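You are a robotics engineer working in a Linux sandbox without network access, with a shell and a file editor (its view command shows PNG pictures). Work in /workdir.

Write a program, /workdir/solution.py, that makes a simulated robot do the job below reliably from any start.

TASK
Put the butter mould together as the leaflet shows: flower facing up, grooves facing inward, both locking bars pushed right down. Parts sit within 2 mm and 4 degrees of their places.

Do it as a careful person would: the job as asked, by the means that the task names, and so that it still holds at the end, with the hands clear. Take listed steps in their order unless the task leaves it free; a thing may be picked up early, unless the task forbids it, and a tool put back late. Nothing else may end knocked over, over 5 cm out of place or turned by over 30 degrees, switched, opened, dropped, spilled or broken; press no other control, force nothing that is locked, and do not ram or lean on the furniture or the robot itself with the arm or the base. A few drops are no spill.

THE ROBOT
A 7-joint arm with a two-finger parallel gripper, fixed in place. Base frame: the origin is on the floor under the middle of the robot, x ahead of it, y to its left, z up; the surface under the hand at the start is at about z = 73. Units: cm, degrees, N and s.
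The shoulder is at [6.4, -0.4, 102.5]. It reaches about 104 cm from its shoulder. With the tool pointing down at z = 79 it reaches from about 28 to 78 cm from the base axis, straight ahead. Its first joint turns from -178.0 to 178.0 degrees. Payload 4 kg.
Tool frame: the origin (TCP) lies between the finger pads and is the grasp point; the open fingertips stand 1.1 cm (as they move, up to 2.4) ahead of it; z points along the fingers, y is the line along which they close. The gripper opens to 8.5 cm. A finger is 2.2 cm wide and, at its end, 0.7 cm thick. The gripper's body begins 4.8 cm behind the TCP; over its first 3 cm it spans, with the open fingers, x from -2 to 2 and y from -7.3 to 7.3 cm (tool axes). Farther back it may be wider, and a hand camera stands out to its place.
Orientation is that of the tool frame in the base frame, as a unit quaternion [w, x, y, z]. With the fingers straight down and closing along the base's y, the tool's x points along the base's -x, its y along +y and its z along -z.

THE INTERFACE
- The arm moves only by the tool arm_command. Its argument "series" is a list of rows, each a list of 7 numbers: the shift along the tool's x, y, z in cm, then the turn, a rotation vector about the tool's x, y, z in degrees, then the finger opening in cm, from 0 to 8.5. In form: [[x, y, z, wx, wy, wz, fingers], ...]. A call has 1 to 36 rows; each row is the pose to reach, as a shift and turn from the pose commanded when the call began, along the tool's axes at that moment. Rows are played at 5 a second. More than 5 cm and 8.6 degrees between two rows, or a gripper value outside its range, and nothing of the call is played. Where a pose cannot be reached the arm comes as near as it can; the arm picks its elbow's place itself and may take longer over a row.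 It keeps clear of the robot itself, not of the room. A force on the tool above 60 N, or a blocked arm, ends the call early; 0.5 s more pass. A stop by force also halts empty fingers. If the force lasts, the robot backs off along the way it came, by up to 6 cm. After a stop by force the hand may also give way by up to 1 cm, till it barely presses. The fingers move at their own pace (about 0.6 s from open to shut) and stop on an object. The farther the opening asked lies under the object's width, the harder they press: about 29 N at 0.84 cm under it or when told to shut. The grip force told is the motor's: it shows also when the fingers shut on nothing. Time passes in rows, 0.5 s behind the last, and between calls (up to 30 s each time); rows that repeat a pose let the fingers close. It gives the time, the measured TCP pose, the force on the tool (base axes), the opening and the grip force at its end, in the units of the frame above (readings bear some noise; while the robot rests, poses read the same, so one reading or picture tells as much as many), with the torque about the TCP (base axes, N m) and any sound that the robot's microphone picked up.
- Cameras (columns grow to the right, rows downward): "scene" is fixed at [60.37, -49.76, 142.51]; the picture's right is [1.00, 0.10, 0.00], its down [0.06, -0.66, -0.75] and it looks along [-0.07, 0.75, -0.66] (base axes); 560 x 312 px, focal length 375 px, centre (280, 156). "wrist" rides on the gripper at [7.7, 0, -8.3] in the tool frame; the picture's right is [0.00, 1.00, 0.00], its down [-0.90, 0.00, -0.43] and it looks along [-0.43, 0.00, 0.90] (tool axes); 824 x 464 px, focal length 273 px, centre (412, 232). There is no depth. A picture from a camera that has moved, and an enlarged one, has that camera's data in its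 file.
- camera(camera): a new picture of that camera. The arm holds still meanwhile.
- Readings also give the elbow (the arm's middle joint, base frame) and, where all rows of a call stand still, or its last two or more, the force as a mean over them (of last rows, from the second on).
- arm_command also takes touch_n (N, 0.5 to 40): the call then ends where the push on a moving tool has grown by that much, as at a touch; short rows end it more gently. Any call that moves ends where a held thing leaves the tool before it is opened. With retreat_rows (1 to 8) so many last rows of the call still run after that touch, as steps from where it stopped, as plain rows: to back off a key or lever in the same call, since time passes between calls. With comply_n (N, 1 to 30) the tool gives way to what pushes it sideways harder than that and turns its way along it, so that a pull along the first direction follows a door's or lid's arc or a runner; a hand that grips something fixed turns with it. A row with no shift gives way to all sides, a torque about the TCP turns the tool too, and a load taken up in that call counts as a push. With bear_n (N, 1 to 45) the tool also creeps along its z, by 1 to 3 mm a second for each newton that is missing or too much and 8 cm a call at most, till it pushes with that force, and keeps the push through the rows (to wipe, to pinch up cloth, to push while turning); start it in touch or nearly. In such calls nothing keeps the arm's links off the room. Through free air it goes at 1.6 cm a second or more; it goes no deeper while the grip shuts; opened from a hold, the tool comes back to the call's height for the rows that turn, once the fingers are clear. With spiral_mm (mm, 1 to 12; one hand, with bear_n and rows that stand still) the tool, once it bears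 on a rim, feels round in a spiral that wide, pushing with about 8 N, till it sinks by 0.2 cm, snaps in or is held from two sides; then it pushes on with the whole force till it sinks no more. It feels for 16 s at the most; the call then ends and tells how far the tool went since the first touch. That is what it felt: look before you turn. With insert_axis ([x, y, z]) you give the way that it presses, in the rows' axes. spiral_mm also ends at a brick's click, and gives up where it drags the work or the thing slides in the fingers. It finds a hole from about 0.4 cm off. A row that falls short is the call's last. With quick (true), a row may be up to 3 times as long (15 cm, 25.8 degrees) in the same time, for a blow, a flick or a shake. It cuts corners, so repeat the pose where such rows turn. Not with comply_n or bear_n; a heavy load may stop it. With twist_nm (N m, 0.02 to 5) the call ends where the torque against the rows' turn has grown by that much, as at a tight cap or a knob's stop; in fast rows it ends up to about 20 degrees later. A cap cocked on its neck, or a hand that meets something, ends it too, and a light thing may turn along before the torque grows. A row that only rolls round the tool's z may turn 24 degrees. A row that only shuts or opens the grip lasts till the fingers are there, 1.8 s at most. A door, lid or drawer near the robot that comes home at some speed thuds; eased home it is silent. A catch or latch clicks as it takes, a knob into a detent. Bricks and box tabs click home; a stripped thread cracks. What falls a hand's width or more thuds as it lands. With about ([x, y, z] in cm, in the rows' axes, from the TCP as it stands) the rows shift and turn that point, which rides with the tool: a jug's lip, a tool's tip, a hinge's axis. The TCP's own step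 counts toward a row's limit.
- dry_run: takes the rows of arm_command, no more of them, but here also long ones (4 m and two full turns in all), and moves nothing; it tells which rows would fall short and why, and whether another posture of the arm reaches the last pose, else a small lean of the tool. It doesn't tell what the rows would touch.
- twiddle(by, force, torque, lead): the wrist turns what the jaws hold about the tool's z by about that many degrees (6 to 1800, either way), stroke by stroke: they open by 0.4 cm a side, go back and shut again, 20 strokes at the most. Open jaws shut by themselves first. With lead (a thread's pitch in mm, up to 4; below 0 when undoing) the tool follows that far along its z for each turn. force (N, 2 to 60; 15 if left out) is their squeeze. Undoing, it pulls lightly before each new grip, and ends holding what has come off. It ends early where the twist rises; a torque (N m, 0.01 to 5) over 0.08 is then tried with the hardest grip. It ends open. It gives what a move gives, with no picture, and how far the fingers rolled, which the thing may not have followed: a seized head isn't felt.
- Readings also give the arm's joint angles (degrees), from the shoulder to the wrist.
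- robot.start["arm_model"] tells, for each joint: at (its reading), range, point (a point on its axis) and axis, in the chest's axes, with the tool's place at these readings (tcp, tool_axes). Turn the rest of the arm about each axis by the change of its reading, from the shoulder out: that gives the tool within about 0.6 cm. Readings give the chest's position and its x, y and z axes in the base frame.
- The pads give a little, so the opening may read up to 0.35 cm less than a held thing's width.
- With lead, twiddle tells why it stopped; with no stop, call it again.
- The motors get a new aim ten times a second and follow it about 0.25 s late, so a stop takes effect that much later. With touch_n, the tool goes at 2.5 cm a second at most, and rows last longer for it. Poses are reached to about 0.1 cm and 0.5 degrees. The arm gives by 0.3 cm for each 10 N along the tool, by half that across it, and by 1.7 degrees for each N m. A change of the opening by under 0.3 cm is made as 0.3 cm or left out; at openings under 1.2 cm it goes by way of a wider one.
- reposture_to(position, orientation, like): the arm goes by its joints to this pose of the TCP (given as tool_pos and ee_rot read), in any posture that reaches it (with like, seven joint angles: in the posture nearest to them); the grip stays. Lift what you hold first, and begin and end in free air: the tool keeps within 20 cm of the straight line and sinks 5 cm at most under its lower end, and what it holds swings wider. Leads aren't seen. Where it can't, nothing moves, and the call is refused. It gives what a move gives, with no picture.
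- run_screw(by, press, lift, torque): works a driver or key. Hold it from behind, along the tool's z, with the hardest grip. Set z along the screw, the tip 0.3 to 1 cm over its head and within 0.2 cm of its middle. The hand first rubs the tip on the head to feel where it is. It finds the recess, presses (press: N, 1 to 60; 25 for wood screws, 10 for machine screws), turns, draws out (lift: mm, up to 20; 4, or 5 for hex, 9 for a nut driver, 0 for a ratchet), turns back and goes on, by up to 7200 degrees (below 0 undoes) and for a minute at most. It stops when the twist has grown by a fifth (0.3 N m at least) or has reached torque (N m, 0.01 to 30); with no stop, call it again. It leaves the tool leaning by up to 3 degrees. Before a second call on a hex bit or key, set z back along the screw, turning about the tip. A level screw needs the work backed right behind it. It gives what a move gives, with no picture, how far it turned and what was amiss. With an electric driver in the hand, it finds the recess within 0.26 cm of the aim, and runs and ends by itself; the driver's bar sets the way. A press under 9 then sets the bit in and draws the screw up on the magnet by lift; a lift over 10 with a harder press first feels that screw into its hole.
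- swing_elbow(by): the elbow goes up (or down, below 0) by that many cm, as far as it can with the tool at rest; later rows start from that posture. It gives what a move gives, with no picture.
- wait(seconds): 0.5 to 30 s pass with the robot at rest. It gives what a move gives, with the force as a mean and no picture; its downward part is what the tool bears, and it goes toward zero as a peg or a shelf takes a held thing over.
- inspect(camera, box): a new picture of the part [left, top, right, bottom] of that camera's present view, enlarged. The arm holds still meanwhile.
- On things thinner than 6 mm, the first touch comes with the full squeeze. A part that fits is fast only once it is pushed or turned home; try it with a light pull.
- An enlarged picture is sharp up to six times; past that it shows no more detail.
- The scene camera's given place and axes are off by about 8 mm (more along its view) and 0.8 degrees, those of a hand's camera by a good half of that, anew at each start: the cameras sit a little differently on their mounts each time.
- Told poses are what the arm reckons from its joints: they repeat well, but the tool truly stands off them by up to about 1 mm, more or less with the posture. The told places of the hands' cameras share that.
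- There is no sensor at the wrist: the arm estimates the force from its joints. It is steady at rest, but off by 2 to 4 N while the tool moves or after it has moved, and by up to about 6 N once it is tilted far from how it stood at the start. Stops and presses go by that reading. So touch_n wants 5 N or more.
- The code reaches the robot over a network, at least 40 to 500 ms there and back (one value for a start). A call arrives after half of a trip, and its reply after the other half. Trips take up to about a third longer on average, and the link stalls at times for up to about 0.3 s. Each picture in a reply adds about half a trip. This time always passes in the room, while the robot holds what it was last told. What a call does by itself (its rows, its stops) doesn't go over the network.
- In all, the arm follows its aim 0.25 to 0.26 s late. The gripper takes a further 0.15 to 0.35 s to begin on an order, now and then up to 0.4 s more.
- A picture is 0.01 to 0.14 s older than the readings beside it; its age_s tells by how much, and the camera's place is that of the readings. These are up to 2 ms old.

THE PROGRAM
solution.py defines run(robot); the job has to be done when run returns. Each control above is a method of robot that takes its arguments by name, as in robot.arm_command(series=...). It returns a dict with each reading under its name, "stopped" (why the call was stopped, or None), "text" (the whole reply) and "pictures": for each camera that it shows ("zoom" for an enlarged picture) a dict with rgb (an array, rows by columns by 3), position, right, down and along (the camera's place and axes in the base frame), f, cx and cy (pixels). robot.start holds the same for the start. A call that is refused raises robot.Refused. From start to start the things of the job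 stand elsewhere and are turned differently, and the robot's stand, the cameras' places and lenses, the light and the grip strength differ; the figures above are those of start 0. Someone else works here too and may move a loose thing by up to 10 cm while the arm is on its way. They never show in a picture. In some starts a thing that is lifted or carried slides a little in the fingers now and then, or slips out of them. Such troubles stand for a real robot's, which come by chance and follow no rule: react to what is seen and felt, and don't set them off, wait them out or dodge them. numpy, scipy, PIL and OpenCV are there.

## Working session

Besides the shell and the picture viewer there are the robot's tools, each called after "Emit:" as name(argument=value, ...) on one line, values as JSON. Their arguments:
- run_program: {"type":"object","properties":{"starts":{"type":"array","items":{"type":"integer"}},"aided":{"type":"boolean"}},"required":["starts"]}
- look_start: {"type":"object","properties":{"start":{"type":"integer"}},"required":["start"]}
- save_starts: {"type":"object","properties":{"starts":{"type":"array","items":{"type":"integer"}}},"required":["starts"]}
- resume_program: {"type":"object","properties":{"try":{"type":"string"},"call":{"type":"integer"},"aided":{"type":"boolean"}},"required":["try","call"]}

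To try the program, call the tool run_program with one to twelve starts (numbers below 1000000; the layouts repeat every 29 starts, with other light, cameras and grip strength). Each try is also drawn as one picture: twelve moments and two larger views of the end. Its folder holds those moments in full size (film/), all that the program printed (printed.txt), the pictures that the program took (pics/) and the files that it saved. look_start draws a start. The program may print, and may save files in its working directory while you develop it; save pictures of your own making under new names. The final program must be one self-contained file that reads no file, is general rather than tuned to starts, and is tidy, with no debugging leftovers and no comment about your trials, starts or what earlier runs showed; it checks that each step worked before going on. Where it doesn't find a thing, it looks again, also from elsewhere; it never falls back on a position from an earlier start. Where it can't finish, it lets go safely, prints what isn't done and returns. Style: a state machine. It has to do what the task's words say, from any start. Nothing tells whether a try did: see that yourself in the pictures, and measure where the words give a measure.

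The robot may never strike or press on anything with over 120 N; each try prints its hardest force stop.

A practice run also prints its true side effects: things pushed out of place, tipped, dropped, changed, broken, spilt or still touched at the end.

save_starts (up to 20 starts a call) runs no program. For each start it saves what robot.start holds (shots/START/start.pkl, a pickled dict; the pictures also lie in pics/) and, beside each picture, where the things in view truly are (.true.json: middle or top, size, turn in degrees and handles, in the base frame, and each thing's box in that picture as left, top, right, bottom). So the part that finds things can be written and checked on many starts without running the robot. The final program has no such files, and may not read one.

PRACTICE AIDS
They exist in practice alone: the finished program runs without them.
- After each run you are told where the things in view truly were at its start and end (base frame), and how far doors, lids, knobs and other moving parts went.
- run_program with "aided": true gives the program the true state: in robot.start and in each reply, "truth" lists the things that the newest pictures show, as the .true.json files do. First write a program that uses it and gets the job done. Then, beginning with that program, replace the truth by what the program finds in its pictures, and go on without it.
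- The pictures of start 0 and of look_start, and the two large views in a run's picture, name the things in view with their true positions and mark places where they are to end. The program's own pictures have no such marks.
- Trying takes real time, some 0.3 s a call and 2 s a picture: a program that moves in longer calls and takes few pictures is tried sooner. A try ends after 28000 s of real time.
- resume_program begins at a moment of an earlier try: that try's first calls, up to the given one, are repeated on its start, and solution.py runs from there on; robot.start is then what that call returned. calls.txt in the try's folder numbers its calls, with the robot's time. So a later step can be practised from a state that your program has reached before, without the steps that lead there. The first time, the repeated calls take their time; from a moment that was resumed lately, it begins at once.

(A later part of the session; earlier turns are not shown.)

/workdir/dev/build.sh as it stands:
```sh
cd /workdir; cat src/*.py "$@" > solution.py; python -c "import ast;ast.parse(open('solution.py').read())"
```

```bash
cd /workdir; cat src/2_vision.py
```

```text
# ----------------------------------------------------------------------------
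# Vision: the shapes' edges are fitted to the pictures
# ----------------------------------------------------------------------------

FLARE = 20  # added to pixel values before their logarithm is taken, to keep the grain of dark spots down


def camera_pose(picture):
    result = pose(picture["position"])
    axes = np.c_[picture["right"], picture["down"], picture["along"]]
    result[:3, :3] = Rotation.from_matrix(axes).as_matrix()
    return result


class Camera:
    """One camera: its told place on what carries it, the error of that place, and its colour cast."""

    def __init__(self, name, picture, carrier=np.eye(4)):
        self.name, self.picture = name, picture
        self.mount, self.error = inverse(carrier) @ camera_pose(picture), np.eye(4)
        self.cast = np.array([-0.09, -0.01])

    def window(self, points, carrier):
        """The part of the picture that shows these points; without points, all of it."""
        size = np.array(self.picture["rgb"].shape[1::-1])
        if points is None:
            return [0, 0, *size.tolist()]
        local = apply(inverse(carrier @ self.mount @ self.error), points)
        pixels = local[:, :2] / np.maximum(local[:, 2:], 1) * self.picture["f"]
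        pixels += [self.picture["cx"], self.picture["cy"]]
        low = np.clip(pixels.min(0) - size / 80, 0, size - size / 6)
        high = np.clip(pixels.max(0) + size / 80, low + size / 6, size)
        return [int(v) for v in (*low, *high)]


class View:
    """One picture. Its drift is the small error of the camera's pose at that moment."""

    def __init__(self, picture, camera):
        self.camera, self.told, self.drift = camera, camera_pose(picture), np.eye(4)
        self.f, self.middle = picture["f"], np.array([picture["cx"], picture["cy"]]) - 0.5
        self.image = cv2.GaussianBlur(np.log(picture["rgb"].astype(np.float32) + FLARE), (0, 0), 0.8)
        self.size = np.array(self.image.shape[1::-1])
        self.clear = np.ones(self.image.shape[:2], np.float32)
        self.table_level = self.over_table = None

    @property
    def pose(self):
        return self.told @ self.camera.error @ self.drift

    @property
    def tool(self):
        """The tool's true pose when the hand camera took this view."""
        return self.pose @ inverse(self.camera.mount @ self.camera.error)

    def mask(self, pieces):
        """Leaves out what these convex pieces of the robot cover; each is given by points."""
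        mask = np.zeros(self.image.shape[:2], np.uint8)
        for points in pieces:
            pixels, depth = self.project(points)
            if (depth > 0.5).sum() > 2:
                cv2.fillConvexPoly(mask, cv2.convexHull(pixels[depth > 0.5].astype(np.int32)), 1)
        self.clear = 1 - cv2.dilate(mask, np.ones((5, 5), np.uint8)).astype(np.float32)

    def mask_fingers(self, gap):
        boxes = [*finger_boxes(gap), HAND_BOXES[0] + [[0, 0, 0], [0.6, 0, 0]]]
        self.mask(apply(self.tool, box_skin(b + [[-0.12], [0.12]], 2.0)) for b in boxes)

    def project(self, points):
        local = apply(inverse(self.pose), points)
        return local[..., :2] / np.maximum(local[..., 2:], 0.1) * self.f + self.middle, local[..., 2]

    def at_heights(self, pixels, heights):
        """The points at these heights that lie behind these pixels."""
        eye, rays = self.pose[:3, 3], (pixels - self.middle) / self.f @ self.pose[:3, :2].T + self.pose[:3, 2]
        return eye + (np.subtract(heights, eye[2]) / np.minimum(rays[..., 2], -0.1))[..., None] * rays

    @staticmethod
    def read(image, pixels, method=cv2.INTER_LINEAR):
        """The image's values at these pixels; zero outside it."""
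        if pixels.size == 0:
            return np.zeros(pixels.shape[:-1] + image.shape[2:])
        where = np.clip(pixels, -9, 9999).astype(np.float32).reshape(len(pixels), -1, 2)
        return cv2.remap(image, where, None, method).reshape(pixels.shape[:-1] + image.shape[2:])

    def in_frame(self, pixels, depth):
        inside = ((pixels > 5) & (pixels < self.size - 6)).all(-1) & (depth > 2)
        return inside & (self.read(self.clear, pixels) > 0.99)

    def shows(self, points, bodies):
        """Which points are in the picture and behind neither a finger nor a body."""
        seen = self.in_frame(*self.project(points))
        eye = self.pose[:3, 3]
        for body in bodies:
            seen[seen] = ~body.hides(points[seen], eye)
        return seen

    def tone(self, colours, name):
        """How far these colours are those of light wood, dark wood or any wood: 0 to 1."""
        vivid = np.maximum(1.14 * (1 - FLARE * np.exp(-colours[..., 1])), 0.5)
        red = (colours[..., 0] - colours[..., 1]) / vivid - self.camera.cast[0]
        yellow = (colours[..., 1] - colours[..., 2]) / vivid - self.camera.cast[1]
        wood = ramp(red + yellow, 0.18, 0.34)
        if name == "wood" or self.table_level is None:
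            return wood
        light = ramp(colours[..., 1] - self.table_level + 3 * (yellow - red), -0.45, -0.05)
        return wood * (light if name == "light" else 1 - light)


def edge_field(image, blur):
    """Edge strength (0 to 1) as a vector at twice the edge's angle, so that both polarities agree."""
    dx = cv2.Sobel(image, cv2.CV_32F, 1, 0, scale=1 / 8)
    dy = cv2.Sobel(image, cv2.CV_32F, 0, 1, scale=1 / 8)
    field = np.dstack([(dx * dx - dy * dy).sum(2), 2 * (dx * dy).sum(2)])
    field = cv2.GaussianBlur(field, (0, 0), 0.7)
    strength = norm(field)[..., None] + 1e-12
    return cv2.GaussianBlur(field / strength ** 0.5 / (strength ** 0.5 + 0.05), (0, 0), blur)


def doubled(normals):
    return np.stack([normals[..., 0] ** 2 - normals[..., 1] ** 2, 2 * normals[..., 0] * normals[..., 1]], -1)


def rounded_edges(body, eye):
    """Where the body's bevelled edges appear from the eye, in the body's frame."""
    shape = body.shape
    facing = np.einsum("nij,nj->ni", shape.normals, apply(inverse(body.pose), eye) - shape.points)
    share = np.where((facing > 0).all(1, keepdims=True), 1.0, abs(facing[:, ::-1]) + 1e-9)
    share /= norm(share)[:, None]
    return shape.points + shape.bevel * np.einsum("ni,nij->nj", share - 1, shape.normals)


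def screen_normals(view, points, tangents):
    """Pixels, depths, unit normals and pixels per cm of edge points."""
    pixels, depth = view.project(points)
    along = (view.project(points + 0.01 * tangents)[0] - pixels) / 0.01
    scale = norm(along) + 1e-9
    return pixels, depth, along[..., ::-1] * [1, -1] / scale[..., None], scale


def edge_response(view, field, points, tangents):
    """How far the picture has an edge at each of these points, running along its tangent."""
    pixels, _, normals, _ = screen_normals(view, points, tangents)
    return (view.read(field, pixels) * doubled(normals)).sum(-1)


def find_edges(view, pixels, normals, radius):
    """Offset (pixels) and strength of the likeliest edge along each normal, within about the radius."""
    offsets = np.arange(-1, 1.001, 1 / 32)[None] * np.maximum(2 * radius + 1.5, 8)[:, None]
    spacing = offsets[:, 1] - offsets[:, 0]
    line = pixels[:, None] + offsets[..., None] * normals[:, None]
    along = (normals[:, ::-1] * [1, -1])[:, None]
    profile = sum(view.read(view.image, line + k * along, cv2.INTER_CUBIC) for k in (-2, 0, 2)) / 3
    slope = norm(np.gradient(profile, axis=1)) / spacing[:, None]
    peaks = (slope >= np.roll(slope, 1, 1)) & (slope > np.roll(slope, -1, 1)) & (slope > 0.012)
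    peaks &= (abs(offsets) < 2 * radius[:, None]) & (view.read(view.clear, line) > 0.99)
    merit = peaks * slope ** 0.7 * np.exp(-0.5 * (offsets / radius[:, None]) ** 2)
    rows, best = np.arange(len(pixels)), 1 + merit[:, 1:-1].argmax(1)
    before, peak, after = (slope[rows, best + k] for k in (-1, 0, 1))
    fraction = np.clip(0.5 * (before - after) / (before - 2 * peak + after - 1e-9), -1, 1)
    return offsets[rows, best] + fraction * spacing, peak * (merit[rows, best] > 0)


def match_edges(view, bodies, others, radius):
    """For each body, its edge points that stand alone in the view, and where the picture has them."""
    eye, parts = view.pose[:3, 3], []
    for i, body in enumerate(bodies):
        shape = body.shape
        seen = view.shows(apply(body.pose, shape.points), list(bodies) + list(others))
        local = rounded_edges(body, eye)[seen]
        pixels, depth, normals, scale = screen_normals(
            view, apply(body.pose, local), shape.tangents[seen] @ body.pose[:3, :3].T)
        parts.append((np.full(len(local), i), shape.labels[seen] + 10000 * i, local,
                      pixels, depth, normals, scale * shape.step))
    owner, label, local, pixels, depth, normals, spacing = map(np.concatenate, zip(*parts))
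    if len(pixels) < 8:
        return []
    near = cKDTree(pixels).query(pixels, 7)[1]
    apart = pixels[near] - pixels[:, None]
    crowded = ((label[near] != label[:, None]) & (abs((normals[near] * normals[:, None]).sum(-1)) > 0.9)
               & (abs((apart * normals[:, None]).sum(-1)) < 2.2) & (norm(apart) < spacing[:, None] + 2))
    usable = ~crowded.any(1) & (spacing > 0.8)
    offset, strength = find_edges(view, pixels, normals, np.clip(radius * view.f / depth, 1.0, 24))
    matches = []
    for i, body in enumerate(bodies):
        own = usable & (owner == i)
        if own.any():
            matches.append((body, local[own], pixels[own] + offset[own, None] * normals[own],
                            normals[own], offset[own], strength[own], view.f / depth[own]))
    return matches


def fit(views, free, fixed=(), others=(), radii=(0.3, 0.2, 0.12, 0.08), drift=None, calibrate=False):
    """Adjusts poses until the model's edges lie on those in the views.

    free maps bodies to the expected size of their six pose errors. Fixed bodies are matched but stay
    where they are; others only hide things. With drift (six sizes again) each view's pose is adjusted
    too, and with calibrate the hand camera's mounting error.
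    """
    unknowns = [(body, "pose", body.pose, spread) for body, spread in free.items()]
    if drift is not None:
        unknowns += [(view, "drift", np.eye(4), drift) for view in views]
    if calibrate:
        unknowns.append((views[0].camera, "error", np.eye(4), [0.5] * 3 + [0.6] * 3))
    slots = {u[0]: slice(6 * i, 6 * i + 6) for i, u in enumerate(unknowns)}
    stiffness = 1 / np.concatenate([u[3] for u in unknowns]) ** 2
    for radius in radii:
        blocks = []
        for view in views:
            to_camera = inverse(view.pose)
            for body, local, _, normals, offset, strength, scale in match_edges(
                    view, list(free) + list(fixed), others, radius):
                placed = to_camera @ body.pose
                point = apply(placed, local)
                pull = np.c_[normals, -(normals * point[:, :2]).sum(1) / point[:, 2]] * scale[:, None]
                rows = np.zeros((len(local), len(stiffness)))
                if body in slots:
                    own = pull @ placed[:3, :3]
                    rows[:, slots[body]] = np.c_[own, np.radians(np.cross(local, own))]
                for thing in (view, view.camera):
                    if thing in slots:
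                        rows[:, slots[thing]] = -np.c_[pull, np.radians(np.cross(point, pull))]
                weight = strength / (strength + 0.04) / (0.6 + (0.03 * scale) ** 2)
                blocks.append((rows, offset, weight, np.maximum(0.4 * radius * scale, 0.5)))
        if not blocks:
            return
        rows, offset, weight, tolerance = map(np.concatenate, zip(*blocks))
        strayed = np.concatenate([between(prior, getattr(thing, name)) for thing, name, prior, _ in unknowns])
        step = np.zeros(len(stiffness))
        for slack in (3, 2, 1.4, 1, 1):
            robust = weight / (1 + ((rows @ step - offset) / (slack * tolerance)) ** 2)
            step = np.linalg.solve(rows.T @ (rows * robust[:, None]) + np.diag(stiffness),
                                   rows.T @ (robust * offset) - stiffness * strayed)
        for thing, name, _, _ in unknowns:
            setattr(thing, name, getattr(thing, name) @ pose(*step[slots[thing]].reshape(2, 3)))


def edge_support(views, body, others):
    """The share of the body's visible edges that the views have."""
    edges = [ramp(strength, 0.012, 0.04) * ramp(abs(offset) - 0.03 * scale, 1.2, 0.5)
             for view in views for *_, offset, strength, scale in match_edges(view, [body], others, 0.1)]
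    return float(np.concatenate(edges).mean()) if sum(map(len, edges)) >= 20 else 0.0


def support(views, body, others=()):
    """How well the views bear the body out, 0 to 1: its edges must be there, and its colour."""
    shape, tones = body.shape, []
    points = apply(body.pose, shape.face_points)
    for view in views:
        seen = view.shows(points, [body] + list(others))
        colours = view.read(view.image, view.project(points[seen])[0])
        upward, flanks = shape.face_normals[seen] @ body.pose[2, :3] > 0.7, view.tone(colours, "wood")
        if shape.tone == "dark" and view.table_level is not None:
            flanks = np.maximum(flanks, ramp(view.table_level - colours[:, 1], 0.45, 0.7))
        tones.append(np.where(upward, view.tone(colours, shape.tone), flanks))
    if sum(map(len, tones)) < 4:
        return 0.0
    colour = 1 if shape.tone == "any" else ramp(np.concatenate(tones).mean(), 0.3, 0.75)
    return edge_support(views, body, others) * float(colour)


def search_upright(views, shape, floor, centre, reach, count, others=()):
    """Likeliest poses of a shape that stands on a level floor, by the outline of its top."""
    cell, radius, top = 0.25, norm(shape.size) / 2, shape.bounds[1, 2]
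    on_top = shape.points[:, 2] > top - 0.01
    outline, tangents = shape.points[on_top], shape.tangents[on_top]
    faces = shape.face_points[shape.face_points[:, 2] > top - 0.01]

    half = int(radius / cell) + 2
    line = np.arange(-int(reach / cell) - half, int(reach / cell) + half + 1) * cell
    plane = np.dstack([*np.meshgrid(centre[0] + line, centre[1] + line), np.full([len(line)] * 2, floor + top)])
    total, count_seen = np.zeros(plane.shape, np.float32), np.zeros(plane.shape[:2], np.float32)
    for view in views:
        pixels, depth = view.project(plane)
        seen = view.in_frame(pixels, depth)
        for body in others:
            seen[seen] = ~body.hides(plane[seen], view.pose[:3, 3])
        seen = cv2.erode(seen.astype(np.float32), np.ones((3, 3)))
        shrink = view.f * cell / max(np.median(depth), 10)
        flat = view.read(cv2.GaussianBlur(view.image, (0, 0), max(0.3 * shrink, 0.1)), pixels)
        total += seen[..., None] * np.dstack([edge_field(flat, 0.7), view.tone(flat, shape.tone) - 0.5])
        count_seen += seen
    evidence = total / (count_seen[..., None] + 0.3)

    best = np.full([len(line) - 2 * half] * 2, -9.0, np.float32)
    best_yaw = np.zeros_like(best)
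    for yaw in np.arange(0, 180, min(5, 20 / radius)):
        turn = pose(turn=(0, 0, yaw))
        template = np.zeros((2 * half + 1, 2 * half + 1, 3), np.float32)
        x, y = np.rint(apply(turn, outline)[:, :2] / cell + half).astype(int).T
        np.add.at(template[..., :2], (y, x), -doubled(apply(turn, tangents)) / len(outline))
        x, y = np.rint(apply(turn, faces)[:, :2] / cell + half).astype(int).T
        np.add.at(template[..., 2], (y, x), 0.5 / len(faces))
        score = cv2.matchTemplate(evidence, template, cv2.TM_CCORR)
        best_yaw[score > best] = yaw
        best = np.maximum(best, score)
    peaks = np.argwhere(best == cv2.dilate(best, np.ones((7, 7))))
    peaks = peaks[np.argsort(-best[tuple(peaks.T)])[:count]]
    return [pose((*plane[y + half, x + half, :2], floor), (0, 0, best_yaw[y, x])) for y, x in peaks]


def search_poses(views, shape, poses, others=(), blur=0.15):
    """The one of these similar poses, the first being typical, at which the shape's edges fit the views best."""
    poses, scores = np.array(poses), 0
    typical = Body(shape, poses[0])
    for view in views:
        seen = view.shows(apply(typical.pose, shape.points), [typical] + list(others))
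        if not seen.any():
            continue
        depth = np.median(view.project(apply(typical.pose, shape.points[seen]))[1])
        field = edge_field(view.image, float(np.clip(blur * view.f / depth, 1, 8))) * view.clear[..., None]
        points = np.einsum("pij,nj->pni", poses[:, :3, :3], shape.points[seen]) + poses[:, None, :3, 3]
        tangents = np.einsum("pij,nj->pni", poses[:, :3, :3], shape.tangents[seen])
        scores = scores + edge_response(view, field, points, tangents).sum(1)
    return poses[np.argmax(scores)] if np.ndim(scores) else typical.pose


# A part that has fallen may lie in any way. It is found from straight edges that several views agree on.


def strange_lines(view, bodies, count):
    """The longest straight edges of wood over the table that belong to none of the bodies."""
    strange = view.over_table * np.uint8(view.clear)
    for body in bodies:
        points = apply(body.pose, body.shape.points)
        seen = view.shows(points, bodies)
        half = 0.6 * body.shape.step * body.shape.tangents[seen] @ body.pose[:3, :3].T
        pixels = view.project(np.stack([points[seen] - half, points[seen] + half], 1))[0]
        cv2.polylines(strange, list(np.rint(pixels).astype(np.int32)), False, 0, 5)
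    detector = cv2.createLineSegmentDetector(quant=1.2)
    found = [detector.detect(np.uint8((view.image[..., c] - 2.9) * 93))[0] for c in (0, 2)]
    lines = np.concatenate([np.zeros((0, 1, 4))] + [f for f in found if f is not None]).reshape(-1, 2, 2)
    chosen = []
    for a, b in lines[np.argsort(-norm(lines[:, 1] - lines[:, 0]))]:
        pixels, aside = np.linspace(a, b, 12), 3 * (b - a)[::-1] * [1, -1] / norm(b - a)
        if len(chosen) < count and view.read(strange, pixels).mean() > 0.5 and max(
                view.tone(view.read(view.image, pixels + s * aside), "wood").mean() for s in SIDES) > 0.5:
            chosen.append((a, b))
            cv2.line(strange, np.rint(a).astype(int), np.rint(b).astype(int), 0, 3)
    return chosen


def strange_edges(views, fields, bodies, floor, longest):
    """Those lines as pairs of points in the room, at the heights where the other views have them too."""
    heights, shares = floor + np.arange(0, 20, 0.25), np.linspace(0.1, 0.9, 6)[:, None]
    edges = []
    for view in views:
        for line in strange_lines(view, bodies, 20):
            a, b = np.broadcast_arrays(view.at_heights(line[0], heights)[None],
                                       view.at_heights(line[1], heights)[:, None])
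            likely = (norm(b - a) > 1.5) & (norm(b - a) < longest + 0.5)
            if likely.any():
                a, along = a[likely], (b - a)[likely]
                points = a[:, None] + shares * along[:, None]
                score = sum(edge_response(other, field, points, along[:, None]).mean(1)
                            for other, field in zip(views, fields) if other is not view)
                best = score.argmax()
                if min(body.distance(points[best]).max() for body in bodies) > 0.3:
                    edges.append((score[best] * norm(along[best]) ** 0.3, a[best], a[best] + along[best]))
    return [edge[1:] for edge in sorted(edges, key=lambda edge: -edge[0])[:24]]


def search_fallen(views, shape, floor, count, others):
    """Likeliest poses, in any stance, of the shape's main block: it has a corner at an end of a strange edge."""
    fields = [edge_field(view.image, 2.0) * view.clear[..., None] for view in views]
    block = Shape("block", shape.solids[:1], step=shape.size.max() / 9)
    size, poses = block.size, []
    for edge in strange_edges(views, fields, others, floor, size.max()):
        length = norm(edge[1] - edge[0])
        for (a, b), order in itertools.product((edge, edge[::-1]), map(list, itertools.permutations(range(3)))):
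            if 0.3 * size[order[0]] < length < size[order[0]] + 0.5:
                first = Rotation.from_rotvec(turn_onto([1, 0, 0], b - a), degrees=True)
                axes = (first * Rotation.from_euler("x", np.arange(0, 360, 4)[:, None], degrees=True)).as_matrix()
                where = np.tile(np.eye(4), (len(axes), 1, 1))
                where[:, :3, order] = axes * np.linalg.det(np.eye(3)[order])
                where[:, :3, 3] = a + axes @ (size[order] / 2 - [0.05, 0.08, 0.08]) - where[:, :3, :3] @ block.centre
                poses += list(where[(where[:, 2, :3] @ corners(block.bounds).T + where[:, 2, 3:]).min(1) > floor - 0.6])
    if not poses:
        return []
    poses, scores = np.array(poses), 0
    points = np.einsum("pij,nj->pni", poses[:, :3, :3], block.points) + poses[:, None, :3, 3]
    tangents = np.einsum("pij,nj->pni", poses[:, :3, :3], block.tangents)
    middles = poses[:, :3, :3] @ block.centre + poses[:, :3, 3]
    inner = (points[:, ::3] - middles[:, None]) * 0.7 + middles[:, None]
    for view, field in zip(views, fields):
        eyes = np.einsum("pij,pi->pj", poses[:, :3, :3], view.pose[:3, 3] - poses[:, :3, 3])
        facing = (np.einsum("nij,pnj->pni", block.normals, eyes[:, None] - block.points) > 0).any(-1)
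        wood = view.tone(view.read(view.image, view.project(inner)[0]), "wood").mean(1)
        scores = scores + wood * (edge_response(view, field, points, tangents) * facing).sum(1) / facing.sum(1)
    outlines, best = abs(points - middles[:, None]).max(1), []
    while len(best) < count and scores.max() > 0:
        i = scores.argmax()
        best.append(poses[i])
        scores[norm(middles - middles[i]) + norm(outlines - outlines[i]) < 0.8] = 0
    return best
```

```bash
cd /workdir; cat src/4_table.py
```

```text
# ----------------------------------------------------------------------------
# What stands on the table
# ----------------------------------------------------------------------------

TABLE_HEIGHT = 73.0
HALF_TURN = pose(turn=(0, 0, 180))
ORDER = [FLOWER, LONG, LONG, SHORT, SHORT, BAR, BAR]
STOCK = [LONG, LONG, SHORT, SHORT, LONG_REST, SHORT_REST, FLOWER, BAR, BAR]
RESTS = {LONG: LONG_REST, SHORT: SHORT_REST}
LOOSE_SPREAD = [0.6] * 3 + [6] * 3


def resting_spread(where, height=0.1, tilt=0.5):
    """Expected pose errors, in its own axes, of a thing that rests on something level."""
    axes = abs(where[:3, :3].T)
    return np.r_[axes @ [1, 1, height], axes @ [tilt, tilt, 5]]


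def look_alikes(shape, where):
    """The different ways that a part can lie with its main block at about this pose."""
    middle = pose(shape.solids[0].mean(0))

    def turned(*turns):
        return [where @ middle @ pose(turn=turn) @ inverse(middle) for turn in turns]

    if shape is SHORT:
        return [max(turned((0, turn, 0), (0, turn + 180, 0)), key=lambda p: p[2, 2]) for turn in (0, 90)]
    return turned((0, 0, 0), (180, 0, 0), (0, 180, 0), (0, 0, 180))[:4 if shape is LONG else 2]


class Table:
    """The model of the work place, built from pictures."""

    def __init__(self):
        self.height, self.base, self.leaflet, self.off_top = TABLE_HEIGHT, None, None, None
        self.loose, self.placed = [], []

    @property
    def bodies(self):
        return [b for b in (self.base, self.leaflet) if b] + self.loose + self.placed

    def without(self, *left_out):
        return [b for b in self.bodies if b not in left_out]

    # The base and the leaflet

    def spot_base(self, view, centre, reach):
        """The base as this view alone shows it, or None."""
        best, best_support = None, 0.85
        for where in search_upright([view], BASE, self.height, centre, reach, 2):
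            body = Body(BASE, where)
            fit([view], {body: [1, 1, 1, 1, 1, 3]}, radii=(0.4, 0.3, 0.2, 0.1))
            value = support([view], body)
            if value > best_support:
                best, best_support = body, value
        return best

    def spot_leaflet(self, view):
        """The leaflet, which stands along one side of the base and leans away from it, or None."""
        lean, best, best_support = pose(turn=(-LEAFLET_LEAN, 0, 0)), None, 0.82
        for side in (self.base.pose, self.base.pose @ HALF_TURN):
            steps = itertools.product(np.arange(-18, 19, 1.5), range(5, 17), range(-15, 16, 3))
            poses = [side @ pose((x, y, 0), (0, 0, yaw)) @ lean for x, y, yaw in [(0, 11, 0), *steps]]
            foot = search_poses([view], LEAFLET, poses, [self.base], blur=0.7) @ inverse(lean)
            steps = itertools.product(np.arange(-1.5, 1.6, 0.5), np.arange(-1.5, 1.6, 0.5), range(-3, 4))
            poses = [foot @ pose((x, y, 0), (0, 0, yaw)) @ lean for x, y, yaw in sorted(steps, key=norm)]
            body = Body(LEAFLET, search_poses([view], LEAFLET, poses, [self.base], blur=0.3))
            fit([view], {body: [1, 1, 0.3, 1, 0.5, 2]}, others=[self.base], radii=(0.5, 0.3, 0.2))
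            value = support([view], body, [self.base])
            if value > best_support:
                best, best_support = body, value
        return best

    def calibrate_hand(self, views):
        """Finds the base's exact pose and the hand camera's mounting error. Returns whether they fit."""
        guess, used = self.base.pose, []
        guess = pose((*guess[:2, 3], self.height), (0, 0, bearing(guess[:3, 0])))
        for view in views:
            seen = self.spot_base(view, guess[:3, 3], 4)
            if seen:
                if seen.pose[:3, 0] @ guess[:3, 0] < 0:
                    seen.pose = seen.pose @ HALF_TURN
                view.drift = view.drift @ inverse(view.pose) @ guess @ inverse(seen.pose) @ view.pose
                used.append(view)
        if len(used) < 4:
            return False
        base = Body(BASE, guess)
        fit(used, {base: [3, 3, 1, 0.1, 0.1, 4]}, radii=(0.2, 0.15, 0.12, 0.1, 0.08),
            drift=[0.015] * 3 + [0.02] * 3, calibrate=True)
        self.leaflet.pose = base.pose @ inverse(self.base.pose) @ self.leaflet.pose
        self.base, self.height = base, base.pose[2, 3]
        return max(norm(view.drift[:3, 3]) for view in used) < 0.25 and support(used, base) > 0.8

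    def calibrate_scene(self, view):
        """Finds the fixed camera's mounting error. Returns whether the view shows the base."""
        seen = self.spot_base(view, self.base.centre, 5)
        if seen:
            if seen.pose[:3, 0] @ self.base.pose[:3, 0] < 0:
                seen.pose = seen.pose @ HALF_TURN
            view.camera.error = inverse(view.told) @ self.base.pose @ inverse(seen.pose) @ view.pose
            fit([view], {}, self.without(self.leaflet), [self.leaflet], radii=(0.4, 0.3, 0.2, 0.2), calibrate=True)
        return seen is not None

    # Loose things

    def meter(self, view):
        """Takes the bare table's brightness and colour in this view as the reference for tones."""
        line = np.arange(-36, 36, 0.7)
        points = apply(self.base.pose, np.array(list(itertools.product(line, line[20:-20], [0]))))
        colours = view.read(view.image, view.project(points[view.shows(points, self.bodies)])[0])
        colours = colours[view.tone(colours, "wood") < 0.05]
        if len(colours) > 30:
            view.table_level = np.median(colours[:, 1])
        if len(colours) > 1000:
            view.camera.cast = np.median(-np.diff(colours), axis=0)
        return view

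    def chart(self, views):
        """Notes where the table's top ends, or is taken up by things that the model doesn't have."""
        line = np.arange(-50, 51)
        points = apply(self.base.pose, np.array(list(itertools.product(line, line, [0]))))
        votes = 1.0 * (np.min([b.distance(points) for b in self.bodies], axis=0) < 1.5)
        for view in (v for v in views if v.table_level is not None):
            colours = view.read(view.image, view.project(points)[0])
            bare = (view.tone(colours, "wood") < 0.3) & (abs(colours[:, 1] - view.table_level) < 0.7)
            votes += view.shows(points, self.bodies) * (bare - 0.6)
        top = cv2.medianBlur(np.uint8(votes > 0).reshape(len(line), -1), 5)
        regions = cv2.connectedComponents(top, connectivity=4)[1].ravel()
        self.off_top = cKDTree(points[regions != regions[len(regions) // 2], :2])

    def margin(self, points):
        """How far these points lie inside the table's top, seen from above."""
        charted = 50 - abs(apply(inverse(self.base.pose), points)[..., :2]).max(-1)
        return np.minimum(self.off_top.query(points[..., :2])[0], charted)

    def lacking(self, shape):
        return STOCK.count(shape) - sum(b.shape is shape for b in self.loose + self.placed)

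    def upright_guesses(self, shape, views, centre, reach, floor):
        poses = search_upright(views, shape, self.height + floor, centre, reach, self.lacking(shape) + 3,
                               [self.leaflet])
        poses += [b.pose @ pose((0, side * REST_Y, -REST_FLOOR))
                  for b in self.loose if RESTS.get(b.shape) is shape for side in SIDES]
        return poses + [p @ HALF_TURN for p in poses if shape is LONG]

    def fallen_guesses(self, shape, views):
        return [p for where in search_fallen(views, shape, self.height, 6, self.bodies)
                for p in look_alikes(shape, where)]

    def rate(self, body, views, spread):
        """Fits the body to the views, and tells how well they bear it out."""
        others = self.without(body)
        fit(views, {body: spread}, others=others, radii=(0.25, 0.15, 0.1))
        skin = body.skin
        lowest = skin[:, 2].min() - self.height
        afloat = lowest > LONG_REST.size[2] + 0.4 and all(b.distance(skin).min() > 0.5 for b in self.placed + self.loose
                                                          if b is not body)
        drawn = self.leaflet.distance(skin).min() < -0.6 or self.leaflet.distance(body.centre) < 0.3
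        return 0 if lowest < -0.4 or afloat or drawn else support(views, body, others)

    def second_thoughts(self, body, views):
        """The poses that the body's is easily mistaken for: slid along one of its axes, or turned over."""
        poses = look_alikes(body.shape, body.pose)
        for axis, size in zip(np.eye(3), body.shape.size):
            for side in SIDES:
                slid = [body.pose @ pose(side * step * axis) for step in np.arange(0.4, 1 + size / 2, 0.2)]
                poses.append(search_poses(views, body.shape, slid, self.bodies))
        return poses

    def best_fits(self, shape, guesses, views):
        """Bodies fitted at these guessed poses, each with its support; the best few are followed up."""
        def rated(poses):
            bodies = [Body(shape, where) for where in poses]
            pairs = [(self.rate(b, views, LOOSE_SPREAD), b) for b in bodies]
            return [(value, b) for value, b in pairs if value and not any(map(b.overlaps, self.bodies))]

        pairs, followed = rated(guesses), []
        for _ in range(6):
            pairs.sort(key=lambda pair: -pair[0])
            fresh = [b for _, b in pairs if all(norm(b.corners - f.corners).max() > 0.4 for f in followed)]
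            if not fresh or (followed and pairs[0][0] > 0.9):
                break
            followed.append(fresh[0])
            pairs += rated(self.second_thoughts(fresh[0], views))
        return sorted(pairs, key=lambda pair: -pair[0])

    def adopt(self, rated, needed):
        """Adds the best of these (support, body) pairs to the model, as far as such things are lacking."""
        for value, body in sorted(rated, key=lambda pair: -pair[0]):
            if value > needed and self.lacking(body.shape) and not any(map(body.overlaps, self.bodies)):
                self.loose.append(body)

    def take_stock(self, views):
        """Finds the rests and the parts as they stand before the work."""
        for shape in dict.fromkeys(STOCK):
            guesses = self.upright_guesses(shape, views, self.base.centre, 42, REST_FLOOR * (shape in RESTS))
            bodies = [Body(shape, where) for where in guesses]
            self.adopt([(self.rate(b, views, resting_spread(b.pose)), b) for b in bodies], 0.6)

    def refind(self, part, view):
        """The part's pose in a close view, if it is still at about the same spot; else None."""
        shape, others, guesses, rated = part.shape, self.without(part), [part.pose], []
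        upright = part.pose[2, 2] > 0.998
        if upright:
            for where in search_upright([view], shape, part.pose[2, 3], part.centre, 3, 2, [self.leaflet]):
                where = where if where[:3, 0] @ part.pose[:3, 0] > 0 else where @ HALF_TURN
                guesses += [where, where @ HALF_TURN] if shape is LONG else [where]
        for body in (Body(shape, where) for where in guesses):
            spread = resting_spread(body.pose) if upright else [0.05] * 3 + [0.5] * 3
            fit([view], {body: spread}, others=others, radii=(0.25, 0.15, 0.1))
            rated.append((support([view], body, others), body.pose))
        value, where = max(rated, key=lambda pair: pair[0])
        return where if value > (0.7 if upright else 0.55) else None

    def revise(self, views, centre, reach):
        """Brings the model up to date with close views of one region."""
        self.register(views)
        for view in views:
            floor = view.at_heights(np.dstack(np.meshgrid(*map(np.arange, view.size))), self.height).reshape(-1, 3)
            over_table = (self.margin(floor) > 1.2) & ~self.leaflet.hides(floor, view.pose[:3, 3])
            view.over_table = np.uint8(over_table).reshape(view.clear.shape)
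        doubtful = [b for b in self.loose + self.topmost if norm((b.centre - centre)[:2]) < reach
                    and (self.rate(b, views, LOOSE_SPREAD) < 0.8 or b in self.placed and not self.seated(b))]
        self.loose, self.placed = ([b for b in some if b not in doubtful] for some in (self.loose, self.placed))
        for shape in dict.fromkeys(STOCK):
            for lacking in range(self.lacking(shape), 0, -1):
                guesses = [b.pose for b in doubtful if b.shape is shape]
                for floor in {0, REST_FLOOR * (shape in RESTS)}:
                    guesses += self.upright_guesses(shape, views, centre, reach, floor)
                if shape in ORDER:
                    guesses += self.fallen_guesses(shape, views)
                if shape is self.due:
                    guesses += self.free_places(shape)
                self.adopt(self.best_fits(shape, guesses, views)[:1], 0.65)
                if self.lacking(shape) == lacking:
                    break

    # The mould

    @property
    def due(self):
        """The shape that comes next, or None."""
        return next((s for s in ORDER if sum(b.shape is s for b in self.placed) < ORDER.count(s)), None)

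    @property
    def topmost(self):
        """The parts of the mould that no later part shuts in."""
        return [b for b in self.placed if b.shape is self.placed[-1].shape]

    def in_the_way(self):
        """The loose parts that lie on the base or the mould."""
        space = box(BASE.size[0], BASE.size[1], BASE_TOP - 0.5, 30)
        return [b for b in self.loose if b.shape in ORDER
                and box_distance(apply(inverse(self.base.pose), b.skin), space).min() < -0.5]

    def next_parts(self):
        """The loose parts to choose from: first those on the mould, then fallen ones, and none from under another."""
        due = [b for b in self.loose if b.shape is self.due]
        parts = self.in_the_way() or [b for b in due if b.pose[2, 2] < 0.9] or due
        return [b for b in parts if not any(o.centre[2] > b.centre[2] and b.distance(o.skin).min() < 0.3 for o in parts)]

    def places(self, shape):
        """Where parts of this shape belong, as the mould stands now."""
        base = self.base.pose
        if shape is FLOWER:
            return [base @ pose((0, 0, BASE_TOP - TENON))]
        if shape is LONG:
            return [side @ pose((0, -SLOT_Y, BASE_TOP - SLOT_DEPTH)) for side in (base, base @ HALF_TURN)]
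        boards = [inverse(base) @ b.pose for b in self.placed if b.shape is LONG]
        boards.sort(key=lambda board: board[1, 3])
        x = GROOVE_X if shape is SHORT else NOTCH_X
        height = BASE_TOP if shape is SHORT else BASE_TOP - SLOT_DEPTH + BOARD_HEIGHT - 2 * NOTCH_DEPTH
        places = []
        for side in SIDES:
            a, b = (apply(board, (s * x, 0, BOARD_HEIGHT)) for board, s in zip(boards, (side, -side)))
            places.append(base @ pose((*(a + b)[:2] / 2, height), (0, 0, bearing(b - a))))
        return places

    def place_of(self, part):
        """The place nearest to the part, turned the way that the part is."""
        place = min(self.places(part.shape), key=lambda p: norm(p[:3, 3] - part.pose[:3, 3]))
        backward = part.shape is not LONG and place[:3, 0] @ part.pose[:3, 0] < 0
        return place @ HALF_TURN if backward else place

    def seated(self, part):
        """Whether the part sits at its place, by the corners of its top."""
        top = corners(part.shape.bounds)[1::2]
        offsets = apply(part.pose, top) - apply(self.place_of(part), top)
        return norm(offsets[:, :2]).max() < 0.35 and abs(offsets[:, 2]).max() < 0.22

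    def free_places(self, shape):
        """The places of this shape that are still empty, in every way that the part may be turned there."""
        taken = [b.pose[:3, 3] for b in self.placed if b.shape is shape]
        free = [p for p in self.places(shape) if all(norm(p[:3, 3] - t) > 3 for t in taken)]
        return free if shape is LONG else free + [p @ HALF_TURN for p in free]

    def register(self, views, free=None, others=(), slack=1.0, radii=(0.25, 0.15, 0.1, 0.06, 0.05)):
        """Ties the views to the base, and measures the parts of the mould and the free bodies in them."""
        for part in self.placed:
            if part.shape is not LONG:
                part.pose = self.place_of(part)
        play = {b: slack * np.array([0.05, 0.03, 0.02, 0.15, 0.05, 0.1]) for b in self.placed}
        others = [self.leaflet, *self.loose, *others]
        fit(views, {**play, **(free or {})}, [self.base], others, radii, drift=[0.1] * 6)
```

```bash
cd /workdir; cat src/5_plan.py; cat dev/sum.py dev/tr.sh; ls runs | tail -30
```

```text
# ----------------------------------------------------------------------------
# Planning: grips and free routes
# ----------------------------------------------------------------------------

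# How far the fingertips reach down a part's faces, how far above its place it begins to engage,
# and how far above its place the fingers have to let it go.
GRIP_DEPTH = {FLOWER: 1.45, LONG: 3.0, SHORT: 3.0, BAR: 1.5}
ENTRY = {FLOWER: TENON, LONG: SLOT_DEPTH, SHORT: SHORT.size[2], BAR: NOTCH_DEPTH}
LET_GO = {FLOWER: 0, LONG: 0, SHORT: 0, BAR: 0.62}

# The ways to set a part down, each with the number of turns that it then still needs.
STANCES = [(pose(), 0), (pose(turn=(0, 90, 0)), 1), (pose(turn=(0, -90, 0)), 1),
           (pose(turn=(180, 0, 0)), 2), (pose(turn=(90, 0, 0)), 2), (pose(turn=(-90, 0, 0)), 2)]


@dataclass
class Move:
    """How one part is to be moved: the tool's pose in the part's frame, the openings and the goal.

    The goal is either the part's place in the mould or, for a fresh grip, a free spot on the table.
    At the end of its reach the hand comes in askew by a few degrees, and the part gives way to the pads.
    """
    part: Body
    grip: np.ndarray
    width: float
    skew: float = 0.0
    opening: float = OPEN
    goal: np.ndarray = None
    into_mould: bool = False

    @property
    def pick(self):
        pads = self.grip @ pose((0, 0, fingertip(self.width) - 0.7))
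        turn = pose(pads[:3, 3], (self.skew, 0, 0)) @ pose(-pads[:3, 3])
        return self.part.pose @ turn @ self.grip

    @property
    def entry(self):
        return ENTRY[self.part.shape] if self.into_mould else 0

    @property
    def let_go(self):
        return LET_GO[self.part.shape] if self.into_mould else 0


def skews_for(width, step):
    """The skews at which both pads still get at a part of this width."""
    return [skew for skew in sorted(range(-18, 19, step), key=abs) if abs(skew) * width < 36]


def top_grip(shape, depth, tilt=0, flip=0, shift=0):
    """A grip across an upright part."""
    return (pose((shift, 0, shape.bounds[1, 2] - depth), (0, tilt, 0)) @ pose(turn=(0, 0, flip)) @ DOWN
            @ pose((0, 0, -fingertip(shape.size[1]))))


def insecurity(shape, grip, width):
    """How poorly the pads hold the part in this grip: by a small area, or far from its middle."""
    pad = np.array(list(itertools.product(np.arange(-1, 1.1, 0.2), [0], fingertip(width) - np.arange(0.1, 3.6, 0.2))))
    touching = np.all([shape.contains(apply(grip, pad + [0, s * (width / 2 - 0.05), 0])) for s in SIDES], axis=0)
    area = 0.04 * touching.sum()
    if area < 0.5:
        return np.inf
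    return (1.5 + norm(apply(grip, pad[touching].mean(0)) - shape.centre)) / area


def any_grips(part):
    """Steep grips across the part as it lies, each with its insecurity and its width."""
    shape = part.shape
    floor = part.skin[:, 2].min() + 0.15
    for axis, angle in itertools.product(np.flatnonzero(shape.size < OPEN - 1), range(0, 360, 15)):
        width = shape.size[axis]
        turn = pose()
        turn[:3, :3] = np.roll(np.eye(3), axis - 1, axis=0)
        turn = turn @ pose(turn=(0, angle, 0))
        if not any(steep(part.pose @ turn @ pose(turn=(skew, 0, 0))) for skew in skews_for(width, 18)):
            continue
        corner_tips = [(x, y, 0) for x in (-1.1, 1.1) for y in (-width / 2, width / 2)]
        spans = [np.linspace(-1, 1, 7 if size > 4 else 5) * max(size / 2 - 0.3, 0.8) for size in shape.size]
        spans[axis], tried = [0], []
        for offset in itertools.product(*spans):
            tip = pose(shape.centre + offset) @ turn
            room = (apply(part.pose @ tip, corner_tips)[:, 2].min() - floor) / -(part.pose @ tip)[2, 2]
            grip = tip @ pose((0, 0, min(room, 0) - fingertip(width)))
            if all(norm(grip[:3, 3] - other) > 0.3 for other in tried):
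                tried.append(grip[:3, 3])
                poor = insecurity(shape, grip, width)
                yield from ((poor, grip @ flip, width) for flip in (pose(), HALF_TURN))


class Planner:
    def __init__(self, arm, table):
        self.arm, self.table = arm, table
        self.failed = []  # tool poses in which a part could not be taken
        self.drags = []   # from where and which way parts have been dragged

    def clearance(self, tool, gap, bodies, load=None):
        """The least distance of the arm, the hand and its load (points in the tool frame) from all else."""
        points = hand_skin(round(gap, 1))
        points = apply(tool, points if load is None else np.r_[points, load])
        least = min(points[:, 2].min() - self.table.height,
                    self.table.leaflet.distance(self.arm.links(tool)).min() - 5.5)
        for body in bodies:
            near = points[norm(points - body.centre) < norm(body.shape.size) / 2 + 4]
            if len(near):
                least = min(least, body.distance(near).min() - (1.0 if body.shape is LEAFLET else 0))
        return least

    def lowest(self, tool, load=None):
        points = hand_skin(0.0)
        return apply(tool, points if load is None else np.r_[points, load])[:, 2].min()

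    def headroom(self, part, tool):
        """How far the hand has to rise from this pose to be above the part."""
        return max(part.corners[:, 2].max() + 2 - self.lowest(tool), 3)

    def route(self, goal, load=None):
        """Poses to the goal that keep clear of everything: up, across and down. A load is carried low."""
        start, bodies, gap = self.arm.aim, self.table.bodies, max(self.arm.gap, self.arm.opening)
        wanted = min(2.0, *(self.clearance(p, gap, bodies, load) - 0.3 for p in (start, goal)))
        aside = self.table.leaflet.pose[:3, 1] * [-1, -1, 0]
        best, best_clearance = None, min(0.2, wanted)
        ways = [(12.5, 0), (12.5, 6), (18, 0), (18, 10), (24, 6), (32, 0), (38, 0)]
        for level, detour in ways if load is None else [(5, 0), (8, 0), (10, 0)] + ways:
            waypoints = []
            for end in (start, goal):
                over = self.arm.in_reach(raised(end, max(self.table.height + level - self.lowest(end, load), 0)))
                waypoints.append([over, self.arm.in_reach(pose(detour * aside) @ over)][:2 if detour else 1])
            poses = self.arm.trace(waypoints[0] + waypoints[1][::-1] + [goal], 3.0)
            if all(self.arm.reaches(p, -0.5) for p in poses[1:]):
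                clearance = min(self.clearance(p, gap, bodies, load) for p in poses)
                if clearance >= wanted:
                    return poses
                if clearance > best_clearance:
                    best, best_clearance = poses, clearance
        if best is None:
            raise Trouble("no free route")
        return best

    def room(self, tool, gaps, bodies, lift):
        """The clearance of the hand at work in this pose; none if it is out of reach there or above."""
        if not (self.arm.reaches(tool) and self.arm.reaches(raised(tool, lift))):
            return -np.inf
        return min(self.clearance(withdrawn(tool, h), gap, bodies) for gap in gaps for h in (0, lift / 2, lift))

    def slips_over(self, part, grip, width):
        """Whether the hand gets into this grip from above with only its pads at the part."""
        tool, points = part.pose @ grip, hand_skin(width, pads=False)
        return all(part.distance(apply(withdrawn(tool, h), points)).min() > 0.05
                   for h in np.arange(0, self.headroom(part, tool), 1.5))

    def can_take(self, move, needed):
        """Whether the hand has room for the move's grip; if so, the move gets the widest opening that fits."""
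        others, width = self.table.without(move.part), move.width
        if any(norm(between(tool, move.pick) / np.repeat([1.5, 20], 3)) < 1 for tool in self.failed):
            return False
        for move.opening in (min(width + 2.0, OPEN), width + 1.2)[:1 if move.skew else 2]:
            if self.room(move.pick, (width, move.opening), others, 3.0) >= needed:
                return self.slips_over(move.part, inverse(move.part.pose) @ move.pick, width)
        return False

    def room_at_goal(self, move):
        seat = raised(move.goal, move.let_go) @ move.grip
        return self.room(seat, (move.width, move.width + 0.8), self.table.without(move.part), move.entry + 2)

    def roll_cost(self, tool):
        roll = abs(self.arm.roll(tool))
        return roll / 200 + 3 * ramp(roll, 150, 170)

    def fitting(self, parts):
        """The best way to take one of these like parts and fit it into the mould, or None."""
        shape, options = parts[0].shape, []
        goals = self.table.free_places(shape)
        tilts, shifts = (0, 8, -8, 16, -16, 24, -24, 32, -32, 40, -40), (0, 0.7, -0.7, 1.5, -1.5, 2.5, -2.5)
        skews = [0] if shape in RESTS else skews_for(shape.size[1], 6)
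        for tilt, flip, shift, share, skew in itertools.product(tilts, (0, 180), shifts, (1, 0.7), skews):
            corner = 1.1 * abs(np.sin(np.radians(tilt))) if shape.size[2] < 4 else 0
            grip = top_grip(shape, share * GRIP_DEPTH[shape] - corner / 2, tilt, flip, shift)
            cost = abs(tilt) / 8 + abs(shift) + 5 * (1 - share) + abs(skew) / 1.5
            for part, goal in itertools.product(parts, goals):
                options.append((cost, Move(part, grip, shape.size[1], skew, goal=goal, into_mould=True)))
        options = [(cost + self.roll_cost(move.pick) + self.roll_cost(move.goal @ move.grip), move)
                   for cost, move in options
                   if steep(move.pick) and self.arm.reaches(move.pick) and self.arm.reaches(move.goal @ move.grip)]
        options.sort(key=lambda option: option[0])
        for needed, (_, move) in itertools.product((0.25, 0.05), options):
            if self.can_take(move, needed) and self.room_at_goal(move) >= min(needed, 0.1):
                return move
        return None

    def shifting(self, part):
        """The best way to take the part and set it down on the table, nearer to upright; or None."""
        moves = [(poor / 2 + abs(skew) / 8, Move(part, grip, width, skew))
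                 for poor, grip, width in any_grips(part) for skew in skews_for(width, 18)
                 if poor < 3.5 + 2.5 * len(self.drags)]
        moves = [(cost + 2 * move.pick[2, 2] + self.roll_cost(move.pick), move)
                 for cost, move in moves if steep(move.pick) and self.arm.reaches(move.pick)]
        return self.setting_down(moves, lambda move: self.can_take(move, 0.05))

    def free_spots(self, part, stance):
        """Poses for the part in this stance on the bare table, with their costs, the best first."""
        table, shape, spots = self.table, part.shape, []
        low = apply(stance, corners(shape.bounds))[:, 2].min()
        standing = pose(-np.r_[apply(stance, shape.centre)[:2], low]) @ stance
        outline = apply(standing, box_skin(shape.bounds, 2.0)) * [1, 1, 0] + [0, 0, 1]
        for x, y in itertools.product(range(-45, 46, 3), repeat=2):
            centre = np.r_[apply(table.base.pose, (x, y, 0))[:2], table.height]
            if table.margin(centre) > 4:
                spots += [pose(centre, (0, 0, yaw)) for yaw in range(0, 360, 30)]
        points = np.array([apply(spot, outline) for spot in spots])
        free = np.min([b.distance(points).min(1) for b in table.without(part)] + [table.margin(points).min(1) - 1], 0)
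        order = [i for i in np.argsort(-free) if free[i] > 2]
        return [(8 / free[i], spots[i] @ standing) for i in order[:400]]

    def setting_down(self, moves, possible=lambda move: True):
        """Of these (cost, move) pairs, the possible one that sets its part down best, with that goal; or None."""
        for turns in range(3):
            options = []
            for stance in (stance for stance, needs in STANCES if needs == turns):
                usable = [(cost + 3 * (stance @ move.grip)[2, 2], move) for cost, move in moves
                          if steep(stance @ move.grip)]
                usable = (pair for pair in sorted(usable, key=lambda pair: pair[0])
                          if self.lowest(stance @ pair[1].grip) - 0.1 > apply(stance, pair[1].part.shape.skin)[:, 2].min()
                          and possible(pair[1]))
                usable = list(itertools.islice(usable, 8))
                spots = self.free_spots(usable[0][1].part, stance) if usable else []
                for (cost, move), (spot_cost, goal) in itertools.product(usable, spots):
                    changed = turns < 2 or abs(goal[:3, 0] @ move.part.pose[:3, 0]) < 0.8
                    if changed and self.arm.reaches(goal @ move.grip, 2):
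                        options.append((cost + spot_cost + self.roll_cost(goal @ move.grip), move, goal))
            for _, move, goal in sorted(options, key=lambda option: option[0])[:1500]:
                move = replace(move, goal=goal, into_mould=False)
                if self.stays_handy(move, turns):
                    return move
        return None

    def stays_handy(self, move, turns):
        """Whether the hand has room to set the part down at its goal, and to take it up from there."""
        shape, others = move.part.shape, self.table.without(move.part)
        grips = [(move.grip, move.width)]
        if turns < 2:
            grip = next(g for g in (top_grip(shape, 1, tilt) for tilt in (0, 40, -40)) if steep(move.goal @ g))
            grips.append((grip, shape.size[1]))
        for grip, width in grips:
            tool, points = move.goal @ grip, apply(move.goal @ grip, hand_skin(OPEN))
            if (not self.arm.reaches(tool, 2) or self.room(tool, (min(width + 2, OPEN),), others, 3) < 0.1
                    or (self.table.margin(points[points[:, 2] < self.table.height + 6]) < 1.5).any()):
                return False
        return self.slips_over(Body(shape, move.goal), move.grip, move.width)

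    def dragging(self, part):
        """A pose in which the shut fingers bear on top of the part, and the level shift that frees it most."""
        table, others, skin = self.table, self.table.without(part), part.skin

        def gaps(shift):
            """From each point of the shifted part to each other body, and to the table's rim."""
            return np.array([b.distance(skin + shift) for b in others] + [table.margin(skin + shift) - 1])

        shifts, least = [], np.minimum(gaps(0).min(1) - 0.2, 0.3)
        for angle in np.radians(np.arange(0, 360, 10)):
            way = np.array([np.cos(angle), np.sin(angle), 0])
            tried = sum(norm(part.centre - start) < 1.5 and way @ old_way > 0.7 for start, old_way in self.drags)
            for distance in range(1, 15):
                free = gaps(distance * way)
                if (free.min(1) < least).any():
                    break
                cramped = np.sqrt(np.mean(ramp(free.min(0), 4, 0) ** 2))
                shifts.append((8 * cramped + distance / 10 + max(3 - distance, 0) + 3 * tried, distance * way))
        touches = []
        for along in (0, -0.2, 0.2, -0.35, 0.35):
            plumb = apply(part.pose, part.shape.centre + [along * part.shape.size[0], 0, 0])
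            plumb = plumb + np.outer(np.arange(10, -1, -0.1), [0, 0, 1])
            top = plumb[part.shape.contains(apply(inverse(part.pose), plumb)).argmax()]
            for azimuth, (x, y) in itertools.product(range(0, 360, 30), [(0, 0), (20, 0), (-20, 0), (0, 20), (0, -20)]):
                tool = tool_pose(top, azimuth, (x, y, 0)) @ pose((0, 0, -fingertip(0)))
                if self.room(tool, (0,), others, 3) > 0.2 and self.slips_over(part, inverse(part.pose) @ tool, 0):
                    touches.append((8 * abs(along) + abs(x + y) / 20 + self.roll_cost(tool), tool))
        options = [(a + 2 * b, tool, shift) for a, tool in touches for b, shift in shifts]
        for _, tool, shift in sorted(options, key=lambda option: option[0])[:1500]:
            if all(self.room(pose(share * shift) @ tool, (0,), others, 3) > 0.2 for share in (1, 0.75, 0.5, 0.25)):
                self.drags.append((part.centre, shift / norm(shift)))
                return tool, shift
        self.drags.append((part.centre, np.zeros(3)))
        raise Trouble(f"there is no way to take the {part.shape.name}")

    def pressing(self, bar):
        """The pose in which the shut fingers bear on the middle of the bar when it is right down."""
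        place, others = self.table.place_of(bar), self.table.without(bar)
        options = []
        for tilt, flip in itertools.product(range(-40, 41, 8), (0, 180)):
            tool = place @ pose((0, 0, BAR.size[2]), (0, tilt, 0)) @ pose(turn=(0, 0, flip)) @ DOWN
            tool = tool @ pose((-1.1 * np.clip(-10 * tool[2, 0], -1, 1), 0, -fingertip(0)))
            if self.room(tool, (0,), others, 3) > 0.3:
                turn = abs(self.arm.roll(tool) - self.arm.last_joint)
                options.append((abs(tilt) / 8 + turn / 100 + self.roll_cost(tool), tool))
        if not options:
            raise Trouble("the bar is out of reach")
        return min(options, key=lambda option: option[0])[1]
import sys,re,glob
for pat in sys.argv[1:]:
  for r in sorted(glob.glob(f'/workdir/runs/{pat}*')):
    L=open(r+'/trace.txt').read().split('\n');out=[]
    for l in L:
        m=re.match(r'^([A-Z_]+) ',l)
        if m:
            s=m.group(1)
            if s=='LOWER': out.append('L')
            elif s in('SEARCH','RECOVER','VERIFY','DRAG'): out.append(s[:3].lower())
        m=re.match(r'^  (fit|shift) (...).* lean (\d+) (\d+)',l)
        if m: out.append('|'+('~' if m.group(1)=='shift' else '')+m.group(2)+(f'{m.group(3)}/{m.group(4)}' if int(m.group(3))+int(m.group(4))>8 else ''))
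        if 'spiral' in l: out.append('@')
        if 'held change' in l:
            v=[float(x) for x in l[l.index('[')+1:l.index(']')].split()]
            if max(map(abs,v[:3]))>.3 or max(map(abs,v[3:]))>1.5: out.append(f'({v[0]:.1f},{v[2]:.1f},{v[4]:.0f})')
        if l.startswith('!') and not (out and out[-1][:4]=='[FOR' and 'slipped' in l): out.append('['+('FORCED' if 'FORCED' in l else l[1:60].replace('the ',''))+']')
        if l.startswith('Traceback'): out.append('CRASH')
    print(r.split('/')[-1],' '.join(out))
#!/bin/bash
# usage: tr.sh run from-regex [lines]
grep -v ' pic \|^  File\|^    ' /workdir/runs/$1/trace.txt | sed -n "/$2/,\$p" | sed "s/arm_command //; s/  */ /g; s/\[ /[/g; s/ \]/]/g; s/-0\. /0 /g; s/ 0\. / 0 /g; s/drifts.*//" | cut -c1-230 | head -${3:-60}
013_start20
013_start27
013_start3
013_start4
014_start3
015_start27
016_start13
016_start20
016_start3
016_start5
016_start6
016_start7
017_start10
017_start12
017_start20
017_start24
017_start28
017_start9
018_start14
018_start16
018_start19
018_start2
018_start23
018_start26
019_start14
019_start16
019_start2
019_start23
019_start3
019_start8
```

```bash
cd /workdir; bash dev/build.sh dev/hooks.py; tail -5 solution.py
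```

```text
        job.arm._note(spy.wait(seconds=0.5)); job.first = State[snap['state'].upper().replace('INSERT', 'LOWER')]
    try:
        experiment(job)
    except Exception:
        import traceback; say(traceback.format_exc()); print(OUT[-1][-300:])
```

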